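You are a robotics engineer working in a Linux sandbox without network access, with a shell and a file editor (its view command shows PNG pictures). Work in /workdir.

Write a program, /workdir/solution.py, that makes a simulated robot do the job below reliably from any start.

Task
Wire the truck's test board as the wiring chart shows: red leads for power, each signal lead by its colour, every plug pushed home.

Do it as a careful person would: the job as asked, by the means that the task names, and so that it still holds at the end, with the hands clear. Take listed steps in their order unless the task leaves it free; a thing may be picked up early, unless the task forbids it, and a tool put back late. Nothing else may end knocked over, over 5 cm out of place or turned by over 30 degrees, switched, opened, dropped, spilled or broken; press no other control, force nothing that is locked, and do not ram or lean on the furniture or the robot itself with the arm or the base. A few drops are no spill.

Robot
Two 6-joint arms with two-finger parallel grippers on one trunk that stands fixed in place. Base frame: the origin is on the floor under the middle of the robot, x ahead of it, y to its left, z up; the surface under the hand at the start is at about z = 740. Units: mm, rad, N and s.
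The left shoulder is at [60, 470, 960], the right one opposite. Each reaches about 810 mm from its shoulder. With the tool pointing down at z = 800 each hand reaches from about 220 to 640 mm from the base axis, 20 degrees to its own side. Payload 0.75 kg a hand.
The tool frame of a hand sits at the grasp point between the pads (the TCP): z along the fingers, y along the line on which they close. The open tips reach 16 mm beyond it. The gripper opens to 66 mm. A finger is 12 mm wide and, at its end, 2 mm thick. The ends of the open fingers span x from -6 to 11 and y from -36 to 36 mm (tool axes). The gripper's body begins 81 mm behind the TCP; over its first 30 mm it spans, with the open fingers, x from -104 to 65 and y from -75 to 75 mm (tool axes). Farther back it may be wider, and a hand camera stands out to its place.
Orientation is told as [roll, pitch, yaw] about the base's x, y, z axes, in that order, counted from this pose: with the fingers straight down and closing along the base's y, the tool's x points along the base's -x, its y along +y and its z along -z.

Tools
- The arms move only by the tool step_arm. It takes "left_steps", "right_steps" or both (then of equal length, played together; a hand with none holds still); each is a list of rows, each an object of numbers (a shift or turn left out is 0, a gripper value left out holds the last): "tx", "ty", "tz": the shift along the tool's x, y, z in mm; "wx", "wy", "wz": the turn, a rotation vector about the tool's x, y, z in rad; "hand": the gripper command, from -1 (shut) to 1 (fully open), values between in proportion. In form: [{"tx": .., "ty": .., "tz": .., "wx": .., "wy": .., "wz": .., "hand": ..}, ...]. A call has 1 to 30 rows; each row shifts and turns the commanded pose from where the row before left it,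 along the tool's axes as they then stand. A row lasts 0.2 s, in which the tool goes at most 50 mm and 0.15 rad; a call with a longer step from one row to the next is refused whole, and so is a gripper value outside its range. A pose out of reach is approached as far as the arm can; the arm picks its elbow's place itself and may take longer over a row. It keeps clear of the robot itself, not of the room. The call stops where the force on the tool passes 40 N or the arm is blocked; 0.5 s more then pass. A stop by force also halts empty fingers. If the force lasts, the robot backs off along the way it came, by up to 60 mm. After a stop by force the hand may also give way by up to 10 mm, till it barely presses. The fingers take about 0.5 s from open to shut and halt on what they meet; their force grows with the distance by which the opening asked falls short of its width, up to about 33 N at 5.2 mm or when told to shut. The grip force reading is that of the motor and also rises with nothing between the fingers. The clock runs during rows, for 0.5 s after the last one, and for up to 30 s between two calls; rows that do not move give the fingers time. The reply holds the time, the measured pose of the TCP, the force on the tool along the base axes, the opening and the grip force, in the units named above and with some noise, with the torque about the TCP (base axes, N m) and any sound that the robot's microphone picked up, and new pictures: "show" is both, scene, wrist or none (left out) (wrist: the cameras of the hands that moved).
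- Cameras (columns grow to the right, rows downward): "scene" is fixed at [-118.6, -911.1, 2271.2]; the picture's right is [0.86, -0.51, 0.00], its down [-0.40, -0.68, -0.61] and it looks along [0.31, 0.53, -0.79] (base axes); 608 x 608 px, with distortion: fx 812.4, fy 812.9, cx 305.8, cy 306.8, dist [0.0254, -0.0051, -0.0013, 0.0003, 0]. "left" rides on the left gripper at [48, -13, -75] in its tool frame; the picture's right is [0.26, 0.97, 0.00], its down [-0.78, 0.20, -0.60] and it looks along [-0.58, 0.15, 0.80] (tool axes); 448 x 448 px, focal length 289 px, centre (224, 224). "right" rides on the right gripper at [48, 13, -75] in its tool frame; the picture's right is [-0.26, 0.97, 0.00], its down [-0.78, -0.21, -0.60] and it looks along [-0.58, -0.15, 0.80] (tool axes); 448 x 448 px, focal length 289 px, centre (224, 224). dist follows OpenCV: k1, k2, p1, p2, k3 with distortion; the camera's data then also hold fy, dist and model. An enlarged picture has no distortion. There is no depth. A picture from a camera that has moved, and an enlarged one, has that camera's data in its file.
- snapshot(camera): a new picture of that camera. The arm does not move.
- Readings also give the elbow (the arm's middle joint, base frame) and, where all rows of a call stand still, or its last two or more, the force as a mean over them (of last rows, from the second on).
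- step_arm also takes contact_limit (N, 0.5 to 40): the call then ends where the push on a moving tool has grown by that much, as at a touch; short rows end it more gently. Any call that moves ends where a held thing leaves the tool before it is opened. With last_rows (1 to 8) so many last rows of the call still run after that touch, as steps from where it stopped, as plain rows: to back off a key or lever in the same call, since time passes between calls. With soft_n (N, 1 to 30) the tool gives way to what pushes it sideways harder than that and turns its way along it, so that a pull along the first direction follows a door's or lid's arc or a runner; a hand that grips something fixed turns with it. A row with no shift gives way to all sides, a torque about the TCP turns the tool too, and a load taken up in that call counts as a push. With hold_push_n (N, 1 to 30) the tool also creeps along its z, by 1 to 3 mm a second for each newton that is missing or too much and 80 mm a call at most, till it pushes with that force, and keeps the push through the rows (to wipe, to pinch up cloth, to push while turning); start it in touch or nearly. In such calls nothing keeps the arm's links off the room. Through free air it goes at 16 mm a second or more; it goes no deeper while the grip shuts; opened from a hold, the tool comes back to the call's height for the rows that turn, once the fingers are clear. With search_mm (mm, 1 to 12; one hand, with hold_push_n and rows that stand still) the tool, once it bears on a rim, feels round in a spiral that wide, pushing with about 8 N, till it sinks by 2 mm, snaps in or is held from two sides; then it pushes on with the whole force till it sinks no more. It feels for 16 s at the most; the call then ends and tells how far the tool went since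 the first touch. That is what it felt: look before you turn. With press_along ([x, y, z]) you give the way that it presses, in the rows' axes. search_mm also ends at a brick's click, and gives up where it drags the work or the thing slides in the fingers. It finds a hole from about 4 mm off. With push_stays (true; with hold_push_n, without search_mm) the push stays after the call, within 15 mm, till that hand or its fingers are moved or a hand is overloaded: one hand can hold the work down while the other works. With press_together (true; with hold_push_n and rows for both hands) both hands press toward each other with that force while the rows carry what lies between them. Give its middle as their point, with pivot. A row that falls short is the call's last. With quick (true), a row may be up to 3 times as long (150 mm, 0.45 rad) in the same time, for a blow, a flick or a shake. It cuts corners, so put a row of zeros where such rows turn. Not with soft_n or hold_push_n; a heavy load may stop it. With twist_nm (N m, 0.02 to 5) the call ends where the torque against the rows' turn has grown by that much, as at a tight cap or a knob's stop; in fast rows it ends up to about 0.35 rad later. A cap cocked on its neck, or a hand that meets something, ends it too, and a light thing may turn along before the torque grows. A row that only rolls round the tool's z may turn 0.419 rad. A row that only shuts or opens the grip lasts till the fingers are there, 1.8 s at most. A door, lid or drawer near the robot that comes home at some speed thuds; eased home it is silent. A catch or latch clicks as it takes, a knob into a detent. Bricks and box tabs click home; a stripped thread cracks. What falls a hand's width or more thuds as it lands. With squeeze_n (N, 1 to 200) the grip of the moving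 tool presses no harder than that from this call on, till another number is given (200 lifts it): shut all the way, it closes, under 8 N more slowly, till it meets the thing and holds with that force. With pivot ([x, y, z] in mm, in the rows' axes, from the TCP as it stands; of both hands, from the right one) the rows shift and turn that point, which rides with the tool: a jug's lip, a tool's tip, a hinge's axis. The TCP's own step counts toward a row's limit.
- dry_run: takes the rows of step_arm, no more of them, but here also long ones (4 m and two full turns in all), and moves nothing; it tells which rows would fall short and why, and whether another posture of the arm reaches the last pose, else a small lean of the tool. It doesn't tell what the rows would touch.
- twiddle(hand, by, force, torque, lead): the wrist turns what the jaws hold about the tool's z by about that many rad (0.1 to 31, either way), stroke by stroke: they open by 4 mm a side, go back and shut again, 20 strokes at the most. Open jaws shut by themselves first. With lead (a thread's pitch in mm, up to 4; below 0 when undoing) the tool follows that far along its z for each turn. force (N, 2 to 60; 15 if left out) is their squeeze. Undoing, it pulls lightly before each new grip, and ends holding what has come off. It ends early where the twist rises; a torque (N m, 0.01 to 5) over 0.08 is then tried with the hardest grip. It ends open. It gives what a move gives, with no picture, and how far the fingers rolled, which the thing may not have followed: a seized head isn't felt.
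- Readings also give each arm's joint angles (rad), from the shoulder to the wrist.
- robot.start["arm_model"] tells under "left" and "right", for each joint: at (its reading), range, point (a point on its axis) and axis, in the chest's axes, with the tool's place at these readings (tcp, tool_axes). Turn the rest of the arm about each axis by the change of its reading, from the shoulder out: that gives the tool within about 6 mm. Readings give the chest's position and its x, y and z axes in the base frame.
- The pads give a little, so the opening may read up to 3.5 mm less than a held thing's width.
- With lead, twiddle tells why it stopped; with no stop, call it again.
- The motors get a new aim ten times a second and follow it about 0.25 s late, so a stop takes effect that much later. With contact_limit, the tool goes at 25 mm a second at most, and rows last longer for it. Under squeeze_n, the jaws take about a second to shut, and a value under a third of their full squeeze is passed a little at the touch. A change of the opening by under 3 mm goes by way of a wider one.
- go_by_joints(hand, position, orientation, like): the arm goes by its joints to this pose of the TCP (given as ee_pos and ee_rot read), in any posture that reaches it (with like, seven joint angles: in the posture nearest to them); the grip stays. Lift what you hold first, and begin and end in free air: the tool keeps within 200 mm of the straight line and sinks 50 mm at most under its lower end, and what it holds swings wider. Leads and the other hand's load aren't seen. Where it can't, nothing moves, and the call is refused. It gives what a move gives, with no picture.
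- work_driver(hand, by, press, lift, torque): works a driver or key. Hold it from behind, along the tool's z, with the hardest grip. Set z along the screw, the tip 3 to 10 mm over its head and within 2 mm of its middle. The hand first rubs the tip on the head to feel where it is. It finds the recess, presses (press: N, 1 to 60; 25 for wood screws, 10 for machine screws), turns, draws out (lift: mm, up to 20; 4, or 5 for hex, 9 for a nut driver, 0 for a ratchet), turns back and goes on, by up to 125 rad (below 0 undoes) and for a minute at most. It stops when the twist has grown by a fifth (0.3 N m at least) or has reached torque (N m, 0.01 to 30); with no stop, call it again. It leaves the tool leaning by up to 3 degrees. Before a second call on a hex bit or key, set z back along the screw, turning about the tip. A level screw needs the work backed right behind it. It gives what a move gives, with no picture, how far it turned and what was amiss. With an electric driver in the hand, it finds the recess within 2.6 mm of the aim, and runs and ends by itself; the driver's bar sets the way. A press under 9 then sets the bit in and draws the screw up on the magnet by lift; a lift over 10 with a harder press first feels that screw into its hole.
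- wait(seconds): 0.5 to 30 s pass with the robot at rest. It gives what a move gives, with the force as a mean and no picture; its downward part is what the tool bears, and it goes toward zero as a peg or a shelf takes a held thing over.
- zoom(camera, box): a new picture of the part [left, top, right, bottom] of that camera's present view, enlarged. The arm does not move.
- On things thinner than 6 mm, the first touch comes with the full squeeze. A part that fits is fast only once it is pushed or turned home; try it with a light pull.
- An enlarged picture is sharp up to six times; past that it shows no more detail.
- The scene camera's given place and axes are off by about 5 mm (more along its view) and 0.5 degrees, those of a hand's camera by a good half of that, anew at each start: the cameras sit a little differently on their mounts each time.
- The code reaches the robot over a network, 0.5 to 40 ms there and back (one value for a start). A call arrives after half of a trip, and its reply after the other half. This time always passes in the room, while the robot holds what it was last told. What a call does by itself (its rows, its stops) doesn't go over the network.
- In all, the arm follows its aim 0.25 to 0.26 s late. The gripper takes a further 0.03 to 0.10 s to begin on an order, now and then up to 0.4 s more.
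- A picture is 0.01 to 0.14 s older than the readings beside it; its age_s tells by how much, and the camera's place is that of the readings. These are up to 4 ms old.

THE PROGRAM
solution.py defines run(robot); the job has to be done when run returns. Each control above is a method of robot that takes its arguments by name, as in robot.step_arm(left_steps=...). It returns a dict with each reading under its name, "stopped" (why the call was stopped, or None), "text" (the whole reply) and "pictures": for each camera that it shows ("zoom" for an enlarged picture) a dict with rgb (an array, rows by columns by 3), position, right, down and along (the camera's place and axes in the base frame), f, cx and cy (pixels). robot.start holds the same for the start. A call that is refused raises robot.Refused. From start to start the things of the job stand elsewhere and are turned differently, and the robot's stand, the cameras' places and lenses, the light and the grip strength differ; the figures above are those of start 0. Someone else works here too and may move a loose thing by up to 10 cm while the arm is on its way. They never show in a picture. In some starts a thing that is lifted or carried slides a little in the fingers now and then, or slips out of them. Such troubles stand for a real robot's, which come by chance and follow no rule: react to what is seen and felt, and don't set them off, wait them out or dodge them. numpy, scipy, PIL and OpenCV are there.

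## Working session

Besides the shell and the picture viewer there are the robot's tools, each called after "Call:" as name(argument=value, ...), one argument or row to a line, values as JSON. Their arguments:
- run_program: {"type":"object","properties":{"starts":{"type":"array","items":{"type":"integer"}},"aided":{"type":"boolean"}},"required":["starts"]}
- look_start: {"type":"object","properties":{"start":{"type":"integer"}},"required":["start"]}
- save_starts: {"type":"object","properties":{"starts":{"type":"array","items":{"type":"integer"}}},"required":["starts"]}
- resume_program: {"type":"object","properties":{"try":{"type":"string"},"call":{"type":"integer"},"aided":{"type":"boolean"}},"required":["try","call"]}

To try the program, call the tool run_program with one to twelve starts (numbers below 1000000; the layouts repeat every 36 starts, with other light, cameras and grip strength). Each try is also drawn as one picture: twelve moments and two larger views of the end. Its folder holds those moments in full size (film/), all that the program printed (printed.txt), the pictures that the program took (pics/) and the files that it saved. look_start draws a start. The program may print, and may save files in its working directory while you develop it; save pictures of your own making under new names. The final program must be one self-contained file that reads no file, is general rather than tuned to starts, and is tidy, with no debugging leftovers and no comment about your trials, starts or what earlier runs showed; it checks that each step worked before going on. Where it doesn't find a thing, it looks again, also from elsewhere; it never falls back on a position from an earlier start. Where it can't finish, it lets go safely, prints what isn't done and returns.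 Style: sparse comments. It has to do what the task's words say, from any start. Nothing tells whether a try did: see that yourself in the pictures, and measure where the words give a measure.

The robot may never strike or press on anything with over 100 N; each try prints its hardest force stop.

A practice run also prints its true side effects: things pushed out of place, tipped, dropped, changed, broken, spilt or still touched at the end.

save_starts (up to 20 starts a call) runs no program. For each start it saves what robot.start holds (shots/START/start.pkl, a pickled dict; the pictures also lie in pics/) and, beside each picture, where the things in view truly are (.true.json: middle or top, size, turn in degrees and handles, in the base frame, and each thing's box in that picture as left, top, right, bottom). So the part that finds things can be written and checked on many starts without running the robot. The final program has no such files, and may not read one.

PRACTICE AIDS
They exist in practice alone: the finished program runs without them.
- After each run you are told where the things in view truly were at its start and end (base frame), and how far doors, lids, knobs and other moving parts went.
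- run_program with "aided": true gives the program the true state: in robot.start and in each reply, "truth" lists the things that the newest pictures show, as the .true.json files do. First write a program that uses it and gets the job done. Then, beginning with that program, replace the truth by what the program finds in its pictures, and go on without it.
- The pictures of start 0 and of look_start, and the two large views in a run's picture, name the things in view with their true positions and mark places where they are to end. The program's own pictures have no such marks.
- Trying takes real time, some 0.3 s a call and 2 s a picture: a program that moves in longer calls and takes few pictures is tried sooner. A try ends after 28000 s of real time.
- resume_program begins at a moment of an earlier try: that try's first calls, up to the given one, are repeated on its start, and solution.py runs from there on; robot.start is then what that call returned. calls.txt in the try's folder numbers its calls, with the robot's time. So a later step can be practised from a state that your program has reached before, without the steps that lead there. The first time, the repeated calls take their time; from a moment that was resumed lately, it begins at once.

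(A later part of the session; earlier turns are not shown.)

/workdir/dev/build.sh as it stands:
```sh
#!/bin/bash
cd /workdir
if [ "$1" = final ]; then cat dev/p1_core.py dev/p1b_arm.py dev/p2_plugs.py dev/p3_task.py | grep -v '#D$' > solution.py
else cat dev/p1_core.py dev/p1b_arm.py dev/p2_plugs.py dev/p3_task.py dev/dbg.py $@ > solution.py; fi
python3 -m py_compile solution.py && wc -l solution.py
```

```bash
cd /workdir && cat dev/p3_task.py dev/dbg.py
```

```text
# ---------------------------------------------------------------- planning

WIRING = [('yellow', 0, 3), ('yellow', 1, 5), ('yellow', 2, 4), ('yellow', 6, 8), ('yellow', 7, 9),
          ('black', 10, 13), ('purple', 11, 12), ('blue', 14, 17), ('green', 15, 18), ('orange', 16, 19)]
COLOUR_AT = {k: colour for colour, *sockets in WIRING for k in sockets}
PARTNER = {k: a + b - k for _, a, b in WIRING for k in (a, b)}
STATIONS = (-330, -110, 110, 330)
LEANS = np.radians(np.arange(5, 51, 5))
TALL = 75.0
HOVER = 50.0
CARRY = 35.0
BULK = np.array([(x, y, z) for x in (-104, -60, -20, 20, 65) for y in (-75, -38, 0, 38, 75) for z in (-81, -111)], float)


# How a plug is moved: `grasp` is the hand's pose in the plug's frame, `slant` the plug's turn in the socket,
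# and `place` a spot on the table to lay it on instead.
Plan = collections.namedtuple('Plan', 'cost arm grasp slant place', defaults=(None,) * 4)


class Plug:
    def __init__(self, colour, pose):
        self.colour, self.shape, self.pose = colour, shape_of(colour), pose
        self.mate = self.socket = None
        self.clutter = self.troubles = self.shifts = 0


def seat(shape, socket, depth=None, slant=(0, 0, 0)):
    """The pose of a plug whose tip is so deep in a socket; pushed home if no depth is given."""
    depth = shape.tip - shape.shoulder if depth is None else depth
    return pose(turn(slant), (depth, socket_y(socket), 0)) @ pose(np.eye(3), -shape.tip * X)


def lying(shape, x, y, heading):
    return pose(turn(Z * heading), (x, y, TABLE + shape.rest))


def grasp_of(shape, lean, turned=False):
    """The pose of the hand in the frame of a plug that lies on the table."""
    along = (-1 if shape is POWER else 1) - 22 * np.tan(max(0.33 - lean, 0)) - 20 * max(lean - 0.7, 0) * (shape is POWER)
    return hand_at(np.array([along, 0, 5 * np.sin(lean) - shape.rest]), np.pi * turned, lean)


def backed(hand, by):
    return shifted(hand, -by * hand[:3, 2])


def raised(hand, level=CARRY):
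    return shifted(hand, max(level - apply(hand, TIPS)[2], 0) * Z)


def crowding(hand, opening):
    """Zero where the gripper is well clear of the board, infinite where it would touch."""
    blade = FINGER[0][:4] + np.linspace(0, 1, 5)[:, None, None] * (FINGER[0][[4, 6, 5, 7]] - FINGER[0][:4])
    fingers = np.vstack([finger_points(blade.reshape(-1, 3), side, opening) for side in (1, -1)])
    x, _, z = apply(hand, fingers).T
    room = np.maximum(-x, z - TOP).min()
    x, _, z = apply(hand, BULK).T
    body = min(np.maximum(-x, z - TOP).min(), np.maximum(35 - x, z - TALL).min(), z.min() - TABLE)
    return np.inf if min(room, body - 4) < 0 else max(3 - room, 0) + max(15 - body, 0) / 3


def alike(A, B):
    return np.linalg.norm((A - B)[:2, 3]) < 12 and abs(wrap(heading_of(A) - heading_of(B))) < 0.5


def under_loop(points, a, b):
    """Tells which points the lead between two sockets will cover or enclose."""
    middle, half = socket_y((a + b) / 2), abs(a - b) * PITCH / 2
    return np.abs(points[..., 0] / 178) ** 3 + np.abs((points[..., 1] - middle) / (half + 22)) ** 3 < 1


def to_segment(point, a, b):
    along = np.clip(((point - a) * (b - a)).sum(-1) / (((b - a) ** 2).sum(-1) + 1e-6), 0, 1)
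    return np.linalg.norm(a + along[..., None] * (b - a) - point, axis=-1)


def clutter_at(chart, plug):
    """How much other cable lies beside a plug or, worse, on it."""
    others = [name for name in chart.maps if name != plug.colour]
    side = plug.shape.width / 2
    flanks = np.vstack([patch((-9, 9), (side + 3, side + 9), 1.5), patch((-9, 9), (-side - 9, -side - 3), 1.5)])
    beside = np.max([chart.at(image, apply(plug.pose, flanks)) for image in chart.maps.values()], 0)
    above = np.max([chart.at(chart.maps[name], apply(plug.pose, patch((-6, 9), (3 - side, side - 3), 1))) for name in others], 0)
    return 15 * np.nan_to_num(beside).mean() + 50 * np.nan_to_num(above).mean()


# ---------------------------------------------------------------- the job

class Job:
    def __init__(self, robot):
        self.calibration = Calibration()
        self.arms = [Arm(robot, name, self.calibration) for name in ('left', 'right')]
        self.home, self.loose, self.parked, self.chart = {}, [], set(), None

    def park(self, arm):
        if arm not in self.parked:
            arm.go(raised(arm.tool(), 80), hand_at(np.array([-240, arm.side * 400, 230]), 0, 0), opening=OPENING)
            self.parked.add(arm)

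    def make_room(self, arm):
        for other in self.arms:
            if other is not arm:
                self.park(other)
        self.parked.discard(arm)

    # -- looking

    def find_board(self):
        for arm in self.arms:
            arm.mount = find_mount(arm.look([60, 100, 388, 428]))[0]
        for x, y, lean in ((-170, 150, 0.25), (-120, 200, 0.25), (-230, 120, 0.3)):
            seen = []
            for arm in self.arms:
                arm.go(hand_at(np.array([x, arm.side * y, 210]), -0.26 * arm.side, lean), exact=True)
                view = arm.look()
                seen.append(self.calibration.sight(view) and self.calibration.sight(arm.look([112, 112, 336, 336])))
                chart = Chart([view], (-110, view.cam[1, 3]), (100, 200), TABLE)
                white = np.nanmedian(sample(view.masked(view.rgb), view.project(chart.grid[::4, ::4])), (0, 1))
                arm.cast = white / white.mean()
            if all(seen):
                return True
        return False

    def survey(self, y):
        """Charts the table around y from high above and brings the list of plugs up to date."""
        y = np.clip(y, -350, 350)
        arm = min(self.arms, key=lambda arm: 100 * (arm in self.parked) - arm.side * y)
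        self.make_room(arm)
        arm.go(raised(arm.tool(), 80), hand_at(np.array([-320, y, 345]), -0.26 * arm.side, 0.12), opening=OPENING, rest=1)
        views = [arm.look([0, 0, 244, 244]), arm.look([204, 0, 448, 244])]
        seen = [view for view in views if self.calibration.sight(view)]
        for view in views:
            view.cam = (seen or views)[-1].cam
        self.chart = Chart(views, (-175, y), (225, 350), TABLE + 5)
        self.check_seats(views)
        for colour in MIXES:
            self.list_plugs(colour)
        self.pair_up()
        dump(views[0], 'survey', seen=len(seen), more=[pack(views[1])], plugs=[(p.colour, p.pose) for p in self.loose], pairs=[(p.pose, p.mate.pose) for p in self.loose if p.mate], home=list(self.home))  #D
        note('survey %.0f' % y, len(seen), ' '.join(p.colour[:3] + '(%.0f,%.0f,%.0f|%.1f)' % (*p.pose[:2, 3], np.degrees(heading_of(p.pose)), p.clutter) for p in self.loose if self.chart.shows(p.pose, 0)))  #D

    def check_seats(self, views):
        """Forgets plugs that are no longer in their sockets."""
        for socket, plug in list(self.home.items()):
            part = patch((-22, -14), (-1, 1), 1) if plug.colour == 'black' else patch((-8, 4), (-2, 2), 2) + 3 * Z
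            for view in views:
                even = sample(view.masked(view.balanced()), view.project(apply(plug.pose, part)))
                if np.isfinite(even).all() and colour_maps(even)[plug.colour].mean() < 0.25:
                    note('EMPTY', socket, colour_maps(even)[plug.colour].mean())  #D
                    self.home.pop(socket, None)

    def list_plugs(self, colour):
        before = [plug for plug in self.loose if plug.colour == colour]
        found = []
        for _, M in find_plugs(self.chart, colour):
            if self.chart.shows(M, 0):
                plug = next((plug for plug in before if alike(plug.pose, M) and plug not in found), Plug(colour, M))
                plug.pose = M
                plug.clutter = clutter_at(self.chart, plug)
                found.append(plug)
        hidden = [plug for plug in before if not self.chart.shows(plug.pose, 8)
                  and all(np.linalg.norm((plug.pose - other.pose)[:2, 3]) > 12 for other in found)]
        count = sum(COLOUR_AT[k] == colour and k not in self.home for k in COLOUR_AT)
        self.loose = [plug for plug in self.loose if plug.colour != colour] + (found + hidden)[:count]

    def pair_up(self):
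        """Finds which plugs share a lead: red ones by their cables and by what was known before."""
        plugs = self.loose + [plug for k, plug in self.home.items() if PARTNER[k] not in self.home]
        reds = [plug for plug in plugs if plug.shape is POWER]
        shown = [k for k, plug in enumerate(reds) if self.chart.shows(plug.pose, 0)]
        costs = np.full((len(reds), len(reds)), 55.0)
        if len(shown) > 1:
            costs[np.ix_(shown, shown)] = cable_costs(self.chart, [reds[k].pose for k in shown])
        for (i, a), (j, b) in itertools.permutations(enumerate(reds), 2):
            along, across, _ = apply(inverse(a.pose), b.pose[:3, 3])
            loose = (a.socket is None) + (b.socket is None)
            abreast = loose == 2 and abs(along) < 8 and 34 < abs(across) < 50 and a.pose[:3, 0] @ b.pose[:3, 0] > 0.96
            costs[i, j] -= 25 * (a.mate is b) + 10 * abreast
            costs[i, j] += 100 * (not loose or np.hypot(along, across) > LEAD + 50)
        for plug in plugs:
            plug.mate = next((other for other in plugs if other.colour == plug.colour != 'yellow' and other is not plug), None)
        pairs = pairings(costs, range(len(reds)))[1]
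        for i, j in pairs:
            reds[i].mate, reds[j].mate = reds[j], reds[i]
        note(' pairs', [(round(reds[i].pose[1, 3]), round(reds[j].pose[1, 3]), round(costs[i, j])) for i, j in pairs]) if shown else 0  #D

    # -- choosing

    def blockers(self, plug, socket):
        """The plugs of other leads that lie where this lead will hang."""
        return [other for other in self.loose if other not in (plug, plug.mate) and other.shifts < 2
                and under_loop(other.pose[:3, 3], socket, PARTNER[socket])]

    def effort(self, plug, socket):
        mate, partner = plug.mate, PARTNER[socket]
        mouth = np.array([-30, socket_y(socket), 0])
        cost = plug.clutter + 4 * plug.troubles + np.linalg.norm(plug.pose[:3, 3] - mouth) / 100
        if partner in self.home:
            return cost - 100
        own, goal = apply(inverse(mate.pose), [plug.pose[:3, 3], mouth])[:, 1]
        cost += 3 * (goal * np.sign(own) < 15) + ((plug.pose[1, 3] > mate.pose[1, 3]) != (socket < partner))
        cost += max(np.linalg.norm(mate.pose[:3, 3] - mouth) - 220, 0) / 15
        return cost + mate.clutter / 2 + sum(6 + other.clutter / 2 for other in self.blockers(plug, socket))

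    def choose(self):
        """The plug to move next and its socket, which is None if the plug is only in the way."""
        options = []
        for plug, socket in itertools.product(self.loose, COLOUR_AT):
            if plug.colour == COLOUR_AT[socket] and socket not in self.home and plug.troubles < 6:
                if plug.mate is not None and plug.mate.socket == (PARTNER[socket] if PARTNER[socket] in self.home else None):
                    options.append((self.effort(plug, socket), plug, socket))
        if not options:
            return None, None
        _, plug, socket = min(options, key=lambda option: option[0])
        blockers = self.blockers(plug, socket)
        if blockers:
            return min(blockers, key=lambda other: other.clutter + 4 * other.troubles), None
        return plug, socket

    def spots(self, plug, aside):
        """Free places for a plug, as (cost, pose), the best first; if it is put aside, clear of all loops to come."""
        chart, origin = self.chart, plug.pose[:3, 3]
        grid = np.array(list(itertools.product(np.arange(-285, -50, 15), origin[1] + np.arange(-210, 211, 15),
                                               (-1.1, -0.55, 0, 0.55, 1.1))))
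        grid = grid[np.abs(grid[:, 1]) < 470]
        places, headings = grid[:, :2], grid[:, 2]
        taken = np.maximum(np.max(list(chart.maps.values()), 0), ~chart.seen).astype(np.float32)
        cost = headings ** 2
        for weight, part in ((40, patch((-12, 12), (-18, 18), 3)), (20, patch((-36, 28), (-28, 28), 4))):
            offsets = np.array([turn(Z * heading)[:2] @ part.T for heading in headings[:5]]).transpose(0, 2, 1)
            points = places[:, None] + np.tile(offsets, (len(grid) // 5, 1, 1))
            cost += weight * np.nan_to_num(chart.at(cv2.blur(taken, (4, 4)), points), nan=1.0).mean(1)
        bend = apply(plug.pose, -150 * X)[:2]
        reach = places - bend
        cost += ((np.linalg.norm(reach, axis=1) - 130) / 45) ** 2
        cost += (wrap(headings - np.arctan2(reach[:, 1], reach[:, 0])) / 0.9) ** 2
        for other in self.loose:
            if other is not plug:
                cost += 4 * (to_segment(other.pose[:2, 3], bend, places) < 22)
        if plug.mate is not None:
            span = np.maximum(np.linalg.norm(places - plug.mate.pose[:2, 3], axis=1) - 210, 0)
            cost += span / (10 if plug.mate.socket is None else 1)
        for _, a, b in WIRING if aside else ():
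            cost += 25 * under_loop(places, a, b) * (a not in self.home or b not in self.home)
        return [(cost[k], lying(plug.shape, *grid[k])) for k in np.argsort(cost)[:40]]

    def lift_cost(self, arm, shape, plug, grasp):
        hand = plug @ grasp
        from_trunk = np.linalg.norm(apply(self.calibration.board() @ hand, BULK)[:, :2], axis=1).min()
        return (arm.strain(hand) + arm.strain(backed(hand, HOVER)) / 2 + crowding(hand, shape.width + 10)
                + max(130 - from_trunk, 0) ** 2 / 200)

    def direct(self, shape, plug, socket):
        """The easiest way to take a plug straight to its socket. A slant toward the shoulder adds reach."""
        slants = [(0.012, 0, 0.025), (0.025, 0, 0.05)] if shape is POWER else [(0.2, 0, 0), (0.4, 0, 0)]
        best = Plan(np.inf)
        for arm, lean in itertools.product(self.arms, LEANS):
            grasp = grasp_of(shape, lean)
            lift = self.lift_cost(arm, shape, plug, grasp) + ((lean - 0.52) / 0.3) ** 2
            for extra, slant in zip((0, 1.5, 3), -arm.side * np.array([(0, 0, 0)] + slants)):
                if lift + extra < best.cost:
                    hand = seat(shape, socket, slant=slant) @ grasp
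                    cost = (lift + extra + 2 * arm.strain(hand) + crowding(hand, shape.width)
                            + arm.strain(raised(shifted(hand, -35 * X))))
                    if cost < best.cost:
                        best = Plan(cost, arm, grasp, slant)
        return best

    def plan(self, plug, socket):
        shape = plug.shape
        best = Plan(np.inf) if socket is None else self.direct(shape, plug.pose, socket)
        if best.cost < 10:
            return best
        lifts = [(self.lift_cost(arm, shape, plug.pose, grasp) + abs(lean - 0.3) + 0.5 * (arm in self.parked), arm, grasp)
                 for arm in self.arms for lean in LEANS[::2]
                 for grasp in (grasp_of(shape, lean), grasp_of(shape, lean, True))]
        for onward, place in self.spots(plug, socket is None):
            if socket is not None and onward + 6 < best.cost:
                onward += 6 + self.direct(shape, place, socket).cost
            elif socket is not None:
                break
            for lift, arm, grasp in lifts:
                if onward + lift < best.cost:
                    cost = onward + lift + self.lift_cost(arm, shape, place, grasp)
                    if cost < best.cost:
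                        best = Plan(cost, arm, grasp, place=place)
        return best

    # -- handling

    def locate(self, arm, plug):
        """Finds a plug again from close by; tells whether it still lies as planned."""
        view = arm.look()
        self.calibration.sight(view)
        found = find_plugs(Chart([view], plug.pose[:2, 3], (65, 65), TABLE + plug.shape.rest), plug.colour)
        found = [M for _, M in found if np.linalg.norm((M - plug.pose)[:2, 3]) < 16]
        if not found:
            dump(view, 'gone', plugs=[(plug.colour, plug.pose)])  #D
            note(' GONE')  #D
            return False
        planned, plug.pose = plug.pose, fit_plug(view, plug.colour, found[0], (3, 3, 0.7, 0.15, 0.1, 0.2))[0]
        dump(view, 'hover', plugs=[(plug.colour, plug.pose)])  #D
        note(' hover', plug.pose[:3, 3], np.degrees(turn_of(plug.pose[:3, :3])))  #D
        return abs(wrap(heading_of(planned) - heading_of(plug.pose))) < 0.5

    def holds(self, arm, shape):
        return shape.width - 2.0 < arm.width < shape.width + (0.9 if shape is SIGNAL else -0.3)

    def refit(self, arm, plug, held, spread, view):
        """The plug's pose in the tool's frame, measured anew."""
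        tool = view.cam @ inverse(arm.mount)
        M, share = fit_plug(view, plug.colour, tool @ held, spread)
        dump(view, 'held', plugs=[(plug.colour, M)], prior=tool @ held)  #D
        change = gap(inverse(tool) @ M, held)  #D
        note(' held %.2f' % share, (inverse(tool) @ M)[:3, 3], change[:3], np.degrees(change[3:]), arm.width)  #D
        return inverse(tool) @ M if share > 0.4 else held

    def let_go(self, arm, shape):
        arm.relax()
        arm.grip(shape.width + 10)
        arm.go(backed(arm.tool(), 40))

    def pick(self, arm, plug, grasp):
        """Takes a plug off the table; returns its pose in the tool's frame, or None."""
        shape, opening = plug.shape, plug.shape.width + 10
        self.make_room(arm)
        hover = backed(plug.pose @ grasp, HOVER)
        if not arm.go(raised(arm.tool(), 60), raised(hover, 60), hover, opening=opening, exact=True):
            return None
        if not self.locate(arm, plug):
            return None
        arm.go(backed(lying(shape, *plug.pose[:2, 3], heading_of(plug.pose)) @ grasp, 17), speed=12, exact=True)
        view = arm.look_at(plug.pose[:3, 3], 170)
        found, share = fit_plug(view, plug.colour, plug.pose, (2.5, 2.5, 2, 0.2, 0.1, 0.1))
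        dump(view, 'close', plugs=[(plug.colour, found)])  #D
        note(' close %.2f' % share, found[:3, 3], np.degrees(turn_of(found[:3, :3])))  #D
        if share < 0.4:
            return None
        level = lying(shape, *found[:2, 3], heading_of(found))
        level[2, 3] += np.clip(found[2, 3] - level[2, 3], -2, 4)
        for rise in (0, 4):
            hand = shifted(level @ grasp, rise * Z)
            arm.go(hand, speed=5)
            note(' down', gap(arm.tool(), hand)[:3], arm.force)  #D
            held = inverse(arm.tool()) @ found
            arm.grip(0)
            if self.holds(arm, shape):
                break
            note(' BAD GRIP', arm.width)  #D
            dump(arm.look(), 'badgrip')  #D
            arm.grip(opening)
        else:
            self.let_go(arm, shape)
            return None
        held = pose(inverse(grasp)[:3, :3], held[:3, 3] * [1, 0, 1])
        if shape is SIGNAL and arm.width < 9.8:
            held[:3, :3] = held[:3, :3] @ turn(X * np.pi / 6)
        arm.go(shifted(arm.tool(), [-8 * (found[0, 3] > -50), 0, 25]), speed=20)
        return held

    def lay_down(self, arm, plug, place, grasp, held):
        hand = place @ grasp
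        hand = shifted(hand, np.clip(place[2, 3] - (hand @ held)[2, 3], 0.5, 8) * Z)
        if arm.go(raised(arm.tool()), raised(hand), shifted(hand, 12 * Z), speed=35, exact=True):
            arm.go(hand, speed=6)
        else:
            arm.go(shifted(arm.tool(), (hand - arm.tool())[2, 3] * Z), speed=12)
        plug.pose = arm.tool() @ held
        self.let_go(arm, plug.shape)

    def insert(self, arm, plug, socket, held, slant):
        """Carries the held plug to its socket and pushes it in till it snaps home."""
        shape = plug.shape

        def hand(depth):
            unrolled = held[:3, :3] @ turn(X * np.arctan2(held[1, 2], held[1, 1])) if shape is SIGNAL else held[:3, :3]
            return seat(shape, socket, depth, slant) @ inverse(pose(unrolled, held[:3, 3]))

        def tip():
            return apply(arm.tool() @ held, shape.tip * X) - socket_y(socket) * Y

        if not arm.go(raised(arm.tool()), raised(hand(-30)), hand(-20), hand(-12), speed=35, exact=True):
            return False
        for attempt in range(4):
            if not self.holds(arm, shape):
                note(' DROPPED', arm.width)  #D
                return False
            seen = self.calibration.sight(arm.look())
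            view = arm.look_at(seat(shape, socket, -4)[:3, 3], 190)
            seen = seen, self.calibration.sight(view)
            held = self.refit(arm, plug, held, (1.5, 0.5, 1.5, 0.15, 0.08, 0.02), view)
            note(' front', seen, tip(), 'crowd %.1f' % crowding(hand(shape.tip - shape.shoulder), shape.width))  #D
            near, inside = arm.joints_for(hand(-4)), arm.joints_for(hand(2))
            run_up = near - np.where(inside > near, 0.008, -0.008)
            arm.go(hand(-8), run_up, near, hand(-2.5), speed=6, exact=True)
            note(' pre', tip())  #D
            arm.heard = ''
            arm.go(run_up, near, inside, speed=5)
            note(' try', tip(), arm.force)  #D
            for force in (3, 6, 9, 12, 15, 18, 21):
                if 'snap' in arm.heard or force > 9 and tip()[0] < 2:
                    break
                arm.press(hand(max(tip()[0], 0) + 2), apply(held, shape.tip * X), force * X)
                note(' push', force, tip(), arm.force, arm.heard)  #D
            if 'snap' in arm.heard:
                return True
            dump(arm.look_at(seat(shape, socket, 0)[:3, 3], 190), 'stuck', plugs=[(plug.colour, arm.tool() @ held)])  #D
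            arm.relax()
            arm.go(hand(-16), hand(-12), speed=8, exact=True)
        return False

    def move(self, plug, socket):
        """Plugs a plug in or lays it elsewhere; tells whether that went as planned."""
        cost, arm, grasp, slant, place = self.plan(plug, socket)
        note('PLAN', plug.colour, socket, plug.pose[:2, 3], '%.0f deg' % np.degrees(heading_of(plug.pose)), 'cost %.1f' % cost, arm and arm.name, None if grasp is None else 'lean %.0f' % np.degrees(np.arccos(-grasp[2, 2])), '' if slant is None else slant * 57, '' if place is None else np.r_[place[:2, 3], np.degrees(heading_of(place))])  #D
        held = None if arm is None else self.pick(arm, plug, grasp)
        if held is None:
            return False
        if place is not None:
            plug.shifts += 1
            self.lay_down(arm, plug, place, grasp, held)
            return True
        if self.insert(arm, plug, socket, held, slant):
            plug.pose, plug.socket, self.home[socket] = seat(plug.shape, socket), socket, plug
            self.loose.remove(plug)
            self.let_go(arm, plug.shape)
            note('HOME', socket)  #D
            return True
        if self.holds(arm, plug.shape):
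            self.lay_down(arm, plug, plug.pose, grasp, held)
        else:
            self.let_go(arm, plug.shape)
        return False

    def wire(self):
        for y in STATIONS:
            self.survey(y)
        fresh, searches = True, 0
        for _ in range(45):
            plug, socket = self.choose()
            for _ in range(3):
                if plug is None or fresh and self.chart.shows(plug.pose, 8):
                    break
                self.survey(plug.pose[1, 3] if socket is None else 0.75 * plug.pose[1, 3] + 0.25 * socket_y(socket))
                fresh, (plug, socket) = True, self.choose()
            if plug is not None:
                plug.troubles += not self.move(plug, socket)
                fresh = False
                self.arms[0].robot.save()  #D
                continue
            done = len(self.home) == len(COLOUR_AT)
            for y in STATIONS[::-1 if self.arms[1] in self.parked else 1]:
                self.survey(y + 40 * (searches % 3 - (searches > 0)))
            fresh, searches = True, searches + 1
            if done and len(self.home) == len(COLOUR_AT) or searches > 3:
                return


def run(robot):
    cv2.setNumThreads(1)
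    robot = Rec(robot)  #D
    job = Job(robot)
    robot.job = job  #D
    if job.find_board():
        job.wire()
    else:
        print('The board was not found.')
    for arm in job.arms:
        job.park(arm)
    for colour, a, b in WIRING:
        if a not in job.home or b not in job.home:
            print(f'Not done: the {cable_of(colour)} lead between sockets {a + 1} and {b + 1}, counted from the left.')
    robot.save(True)  #D


# ---- debugging aids
import pickle, time
np.set_printoptions(precision=1, suppress=True, linewidth=200)
_count = [0]; _clock = [0.0]; _notes = open('notes.txt', 'w'); _truth = [None]
Arm.moves = []
def note(*a):
    print('%4.0f v%d' % (_clock[0], _count[0]), *a, file=_notes, flush=True)
def pack(view):
    return dict(png=cv2.imencode('.png', np.clip(view.rgb, 0, 255).astype(np.uint8))[1], bits=np.packbits(view.free), f=view.f, centre=view.centre, cam=view.cam, mount=view.mount, cast=view.cast,
             width=view.width, name=view.arm.name, truth=_truth[0], board=view.arm.calibration.board(), q=view.arm.q, tool=view.arm.tool())
def dump(view, tag, **more):
    _count[0] += 1
    pickle.dump(dict(pack(view), tag=tag, **more), open('v%04d_%s.pkl' % (_count[0], tag), 'wb'))

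class Rec:
    def __init__(self, robot):
        self.robot, self.start, self.Refused, self.log, self.t0 = robot, robot.start, robot.Refused, [], time.time()
    def __getattr__(self, name):
        def call(**kw):
            t = time.time(); r = getattr(self.robot, name)(**kw)
            _clock[0] = r.get('clock', _clock[0]); _truth[0] = r.get('truth', _truth[0])
            if r.get('heard') and r['heard'] != 'snap': note('HEARD', r['heard'])
            self.log.append((name, kw, {k: v for k, v in r.items() if k not in ('pictures', 'text', 'truth')}, time.time() - t))
            return r
        return call
    def save(self, end=False):
        pickle.dump(({k: v for k, v in self.start.items() if k != 'pictures'}, self.log, Arm.moves), open('log.pkl', 'wb'))
        if end: print('real %.0f s, cpu %.0f s, sim %.0f s, %d calls, home %d' % (time.time() - self.t0, time.process_time(), _clock[0], len(self.log), len(self.job.home)))
```

```bash
cd /workdir && dev/build.sh && cat dev/dv.py
```

```text
1372 solution.py
import sys,glob; sys.path.insert(0,'/workdir/dev')
from u import pickle,save
def note(*a,**k): pass
def dump(*a,**k): pass
for _f in sorted(glob.glob('/workdir/dev/p[0-9]*.py')): exec(compile(open(_f).read(),_f,'exec'))
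np.set_printoptions(precision=2,suppress=True,linewidth=200)
def unpack(d,f):
    v=View.__new__(View); v.__dict__.update(d); v.even=None; v.file=f
    if 'png' in d: v.rgb=cv2.imdecode(d['png'],1)
    v.rgb=v.rgb.astype(np.float32)
    v.free=np.unpackbits(d['bits']).reshape(SIZE,SIZE)>0 if 'bits' in d else v.finger_mask()==0
    v.all=[v]+[unpack(m,f) for m in d.get('more',[])]
    return v
def load(f): return unpack(pickle.load(open(f,'rb')),f)
def run_dir(n):
    n,_,s=str(n).partition(':'); return sorted(glob.glob('/workdir/runs/%03d_start%s'%(int(n),s or '*')))[0]
def views(n,pat='*'): return [load(f) for f in sorted(glob.glob(run_dir(n)+'/v[0-9]*_'+pat+'.pkl'))]
def draw(v,board=True,plugs=None,fingers=True,gain=1):
    im=np.clip(v.rgb*gain,0,255).astype(np.uint8)
    if board:
        for a,b in zip(v.project(EDGE_AT-EDGE_HALF),v.project(EDGE_AT+EDGE_HALF)):
            if abs(a).max()<2000: cv2.line(im,tuple((a*16).astype(int)),tuple((b*16).astype(int)),(255,0,255),1,cv2.LINE_AA,4)
    if fingers:
        c,_=cv2.findContours((~v.free).astype(np.uint8),cv2.RETR_LIST,cv2.CHAIN_APPROX_NONE); cv2.drawContours(im,c,-1,(0,120,120),1)
    for col,M in (plugs if plugs is not None else getattr(v,'plugs',[])):
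        for s in shape_of(col).solids: cv2.polylines(im,[cv2.convexHull(np.clip(v.project(apply(M,s))*16,-1e6,1e6).astype(np.int32))],True,(255,255,255),1,cv2.LINE_AA,4)
    im=np.ascontiguousarray(im[::-1,::-1])
    cv2.putText(im,v.file.split('/')[-1][1:-4],(3,14),0,.55,(255,255,0),1,cv2.LINE_AA)
    return im
def topdown(v,x=(50,-340),half=350,y=None,step=1.):
    y=v.cam[1,3] if y is None else y
    g=np.stack(np.meshgrid(np.arange(x[0],x[1],-step),np.arange(y+half,y-half,-step),[TABLE+2],indexing='ij'),-1)[:,:,0]
    im=np.zeros(g.shape,np.float32)
    for w in v.all:
        e=sample(w.masked(w.balanced()*215),w.project(g)); im=np.where(np.isfinite(e),e,im)
    im=np.clip(im,0,255).astype(np.uint8)
    def px(P):
        P=v.on_level(v.project(np.asarray(P,float)),TABLE+2); return np.stack([(y+half-P[...,1])/step,(x[0]-P[...,0])/step],-1)
    cv2.putText(im,v.file.split('/')[-2][4:]+' '+v.file.split('/')[-1][1:-4],(3,im.shape[0]-6),0,.5,(255,255,0),1,cv2.LINE_AA)
    return im,px
def sheet(ims,cols=4,name='m',size=None):
    if size: ims=[cv2.resize(i,(size,size*i.shape[0]//i.shape[1]),interpolation=cv2.INTER_AREA) for i in ims]
    ims=list(ims)+[ims[0]*0]*(-len(ims)%cols); save(name,np.vstack([np.hstack(ims[i:i+cols]) for i in range(0,len(ims),cols)]))
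def select(run,spec):
    fs=sorted(glob.glob(run_dir(run)+'/v[0-9]*.pkl')); sel=[]
    for a in spec.split(','):
        if a[0].isdigit():
            lo,_,hi=a.partition('-'); sel+=[f for f in fs if int(lo)<=int(f.split('/')[-1][1:5])<=int(hi or lo)]
        else: sel+=[f for f in fs if a in f.split('/')[-1]]
    return sel
if __name__=='__main__':
    args=[a for a in sys.argv[1:] if a not in ('raw','top')]; raw='raw' in sys.argv
    sel=[f for r,s in zip(args[::2],args[1::2]) for f in select(r,s)][:24]
    if 'top' in sys.argv:
        ims=[]
        for f in sel:
            v=load(f); im,px=topdown(v)
            for col,M in ([] if raw else getattr(v,'plugs',[])): cv2.arrowedLine(im,*[tuple(p) for p in px(apply(M,[[0,0,0],[28,0,0]])).astype(int).tolist()],(0,255,255),1,cv2.LINE_AA)
            for A,B in ([] if raw else getattr(v,'pairs',[])): cv2.line(im,*[tuple(p) for p in px([A[:3,3],B[:3,3]]).astype(int).tolist()],(255,0,255),1,cv2.LINE_AA)
            ims.append(im)
        sheet(ims,min(len(ims),2 if len(ims)<=4 else 3 if len(ims)<=12 else 4),size=None if len(ims)<=4 else 500 if len(ims)<=12 else 400)
    else:
        ims=[draw(load(f),not raw,[] if raw else None,not raw,1.25) for f in sel]
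        sheet(ims,min(len(ims),4 if len(ims)<=12 else 6),size=None if len(ims)<=4 else 380 if len(ims)<=12 else 280)
```

Call:
run_program(
  starts=[0,1],
)

```text
start 0: the program ran to its end; ended at 1051 s after 727 calls; force stops 0; side effects: none; picture: runs/017_start0/film.png
truly, at the start (base frame, mm): red power lead middle [377.0, 409.0, 743.0]; power plug middle [472.0, 414.0, 744.0], turned -100.0 degrees; power plug middle [465.0, 373.0, 744.0], turned -100.0 degrees; red power lead middle [420.0, 231.0, 747.0]; power plug middle [511.0, 257.0, 744.0], turned -91.0 degrees; power plug middle [511.0, 215.0, 744.0], turned -91.0 degrees; red power lead middle [360.0, 258.0, 743.0]; power plug middle [447.0, 218.0, 744.0], turned -127.0 degrees; power plug middle [421.0, 185.0, 744.0], turned -127.0 degrees; red power lead middle [393.0, 137.0, 743.0]; power plug middle [487.0, 153.0, 744.0], turned -93.0 degrees; power plug middle [485.0, 111.0, 744.0], turned -93.0 degrees; red power lead middle [385.0, 54.0, 743.0]; power plug middle [479.0, 66.0, 744.0], turned -95.0 degrees; power plug middle [475.0, 25.0, 744.0], turned -95.0 degrees; black signal lead middle [413.0, -182.0, 742.0]
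truly, at the end (base frame, mm): red power lead middle [437.0, 326.0, 757.0]; power plug middle [524.0, 389.0, 772.0], turned -90.0 degrees; power plug middle [525.0, 263.0, 772.0], turned -90.0 degrees; red power lead middle [447.0, 257.0, 761.0]; power plug middle [524.0, 221.0, 772.0], turned -90.0 degrees; power plug middle [525.0, 305.0, 772.0], turned -90.0 degrees; red power lead middle [441.0, 263.0, 760.0]; power plug middle [524.0, 347.0, 772.0], turned -90.0 degrees; power plug middle [525.0, 179.0, 772.0], turned -90.0 degrees; red power lead middle [434.0, 95.0, 757.0]; power plug middle [524.0, 137.0, 772.0], turned -90.0 degrees; power plug middle [524.0, 53.0, 772.0], turned -91.0 degrees; red power lead middle [433.0, 61.0, 760.0]; power plug middle [524.0, 95.0, 771.0], turned -90.0 degrees; power plug middle [523.0, 13.0, 772.0], turned -97.0 degrees; black signal lead middle [468.0, -138.0, 769.0]
Not done: the black lead between sockets 11 and 14, counted from the left.
real 1477 s, cpu 81 s, sim 1051 s, 727 calls, home 19

start 1: the program ran to its end; ended at 892 s after 649 calls; force stops 1, the hardest at 40 N; side effects: none; picture: runs/017_start1/film.png
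truly, at the start (base frame, mm): red power lead middle [393.0, 367.0, 743.0]; power plug middle [484.0, 397.0, 744.0], turned -85.0 degrees; power plug middle [487.0, 355.0, 744.0], turned -85.0 degrees; red power lead middle [382.0, 223.0, 743.0]; power plug middle [464.0, 259.0, 744.0], turned -68.0 degrees; power plug middle [480.0, 220.0, 744.0], turned -68.0 degrees; red power lead middle [289.0, 147.0, 743.0]; power plug middle [381.0, 170.0, 745.0], turned -89.0 degrees; power plug middle [383.0, 128.0, 744.0], turned -89.0 degrees; red power lead middle [397.0, 163.0, 743.0]; power plug middle [492.0, 163.0, 744.0], turned -103.0 degrees; power plug middle [483.0, 122.0, 744.0], turned -103.0 degrees; red power lead middle [328.0, -71.0, 743.0]; power plug middle [396.0, -4.0, 745.0], turned -58.0 degrees; power plug middle [418.0, -40.0, 745.0], turned -58.0 degrees; black signal lead middle [425.0, -189.0, 742.0]
truly, at the end (base frame, mm): red power lead middle [264.0, 325.0, 743.0]; power plug middle [330.0, 387.0, 745.0], turned -58.0 degrees; power plug middle [313.0, 400.0, 745.0], turned -24.0 degrees; red power lead middle [437.0, 285.0, 757.0]; power plug middle [524.0, 339.0, 772.0], turned -90.0 degrees; power plug middle [523.0, 213.0, 772.0], turned -90.0 degrees; red power lead middle [420.0, 89.0, 751.0]; power plug middle [524.0, 87.0, 772.0], turned -90.0 degrees; power plug middle [464.0, -2.0, 744.0], turned -142.0 degrees; red power lead middle [497.0, 34.0, 752.0]; power plug middle [524.0, 142.0, 744.0], turned -15.0 degrees; power plug middle [515.0, 29.0, 749.0], turned -99.0 degrees; red power lead middle [458.0, -122.0, 758.0]; power plug middle [401.0, -60.0, 744.0], turned 6.0 degrees; power plug middle [520.0, -40.0, 770.0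], turned -85.0 degrees; black signal lead middle [470.0, -107.0, 757.0]
Not done: the red lead between sockets 1 and 4, counted from the left.
Not done: the red lead between sockets 2 and 6, counted from the left.
Not done: the red lead between sockets 3 and 5, counted from the left.
Not done: the red lead between sockets 7 and 9, counted from the left.
Not done: the red lead between sockets 8 and 10, counted from the left.
Not done: the black lead between sockets 11 and 14, counted from the left.
Not done: the purple lead between sockets 12 and 13, counted from the left.
Not done: the blue lead between sockets 15 and 18, counted from the left.
real 1444 s, cpu 83 s, sim 892 s, 649 calls, home 6
```

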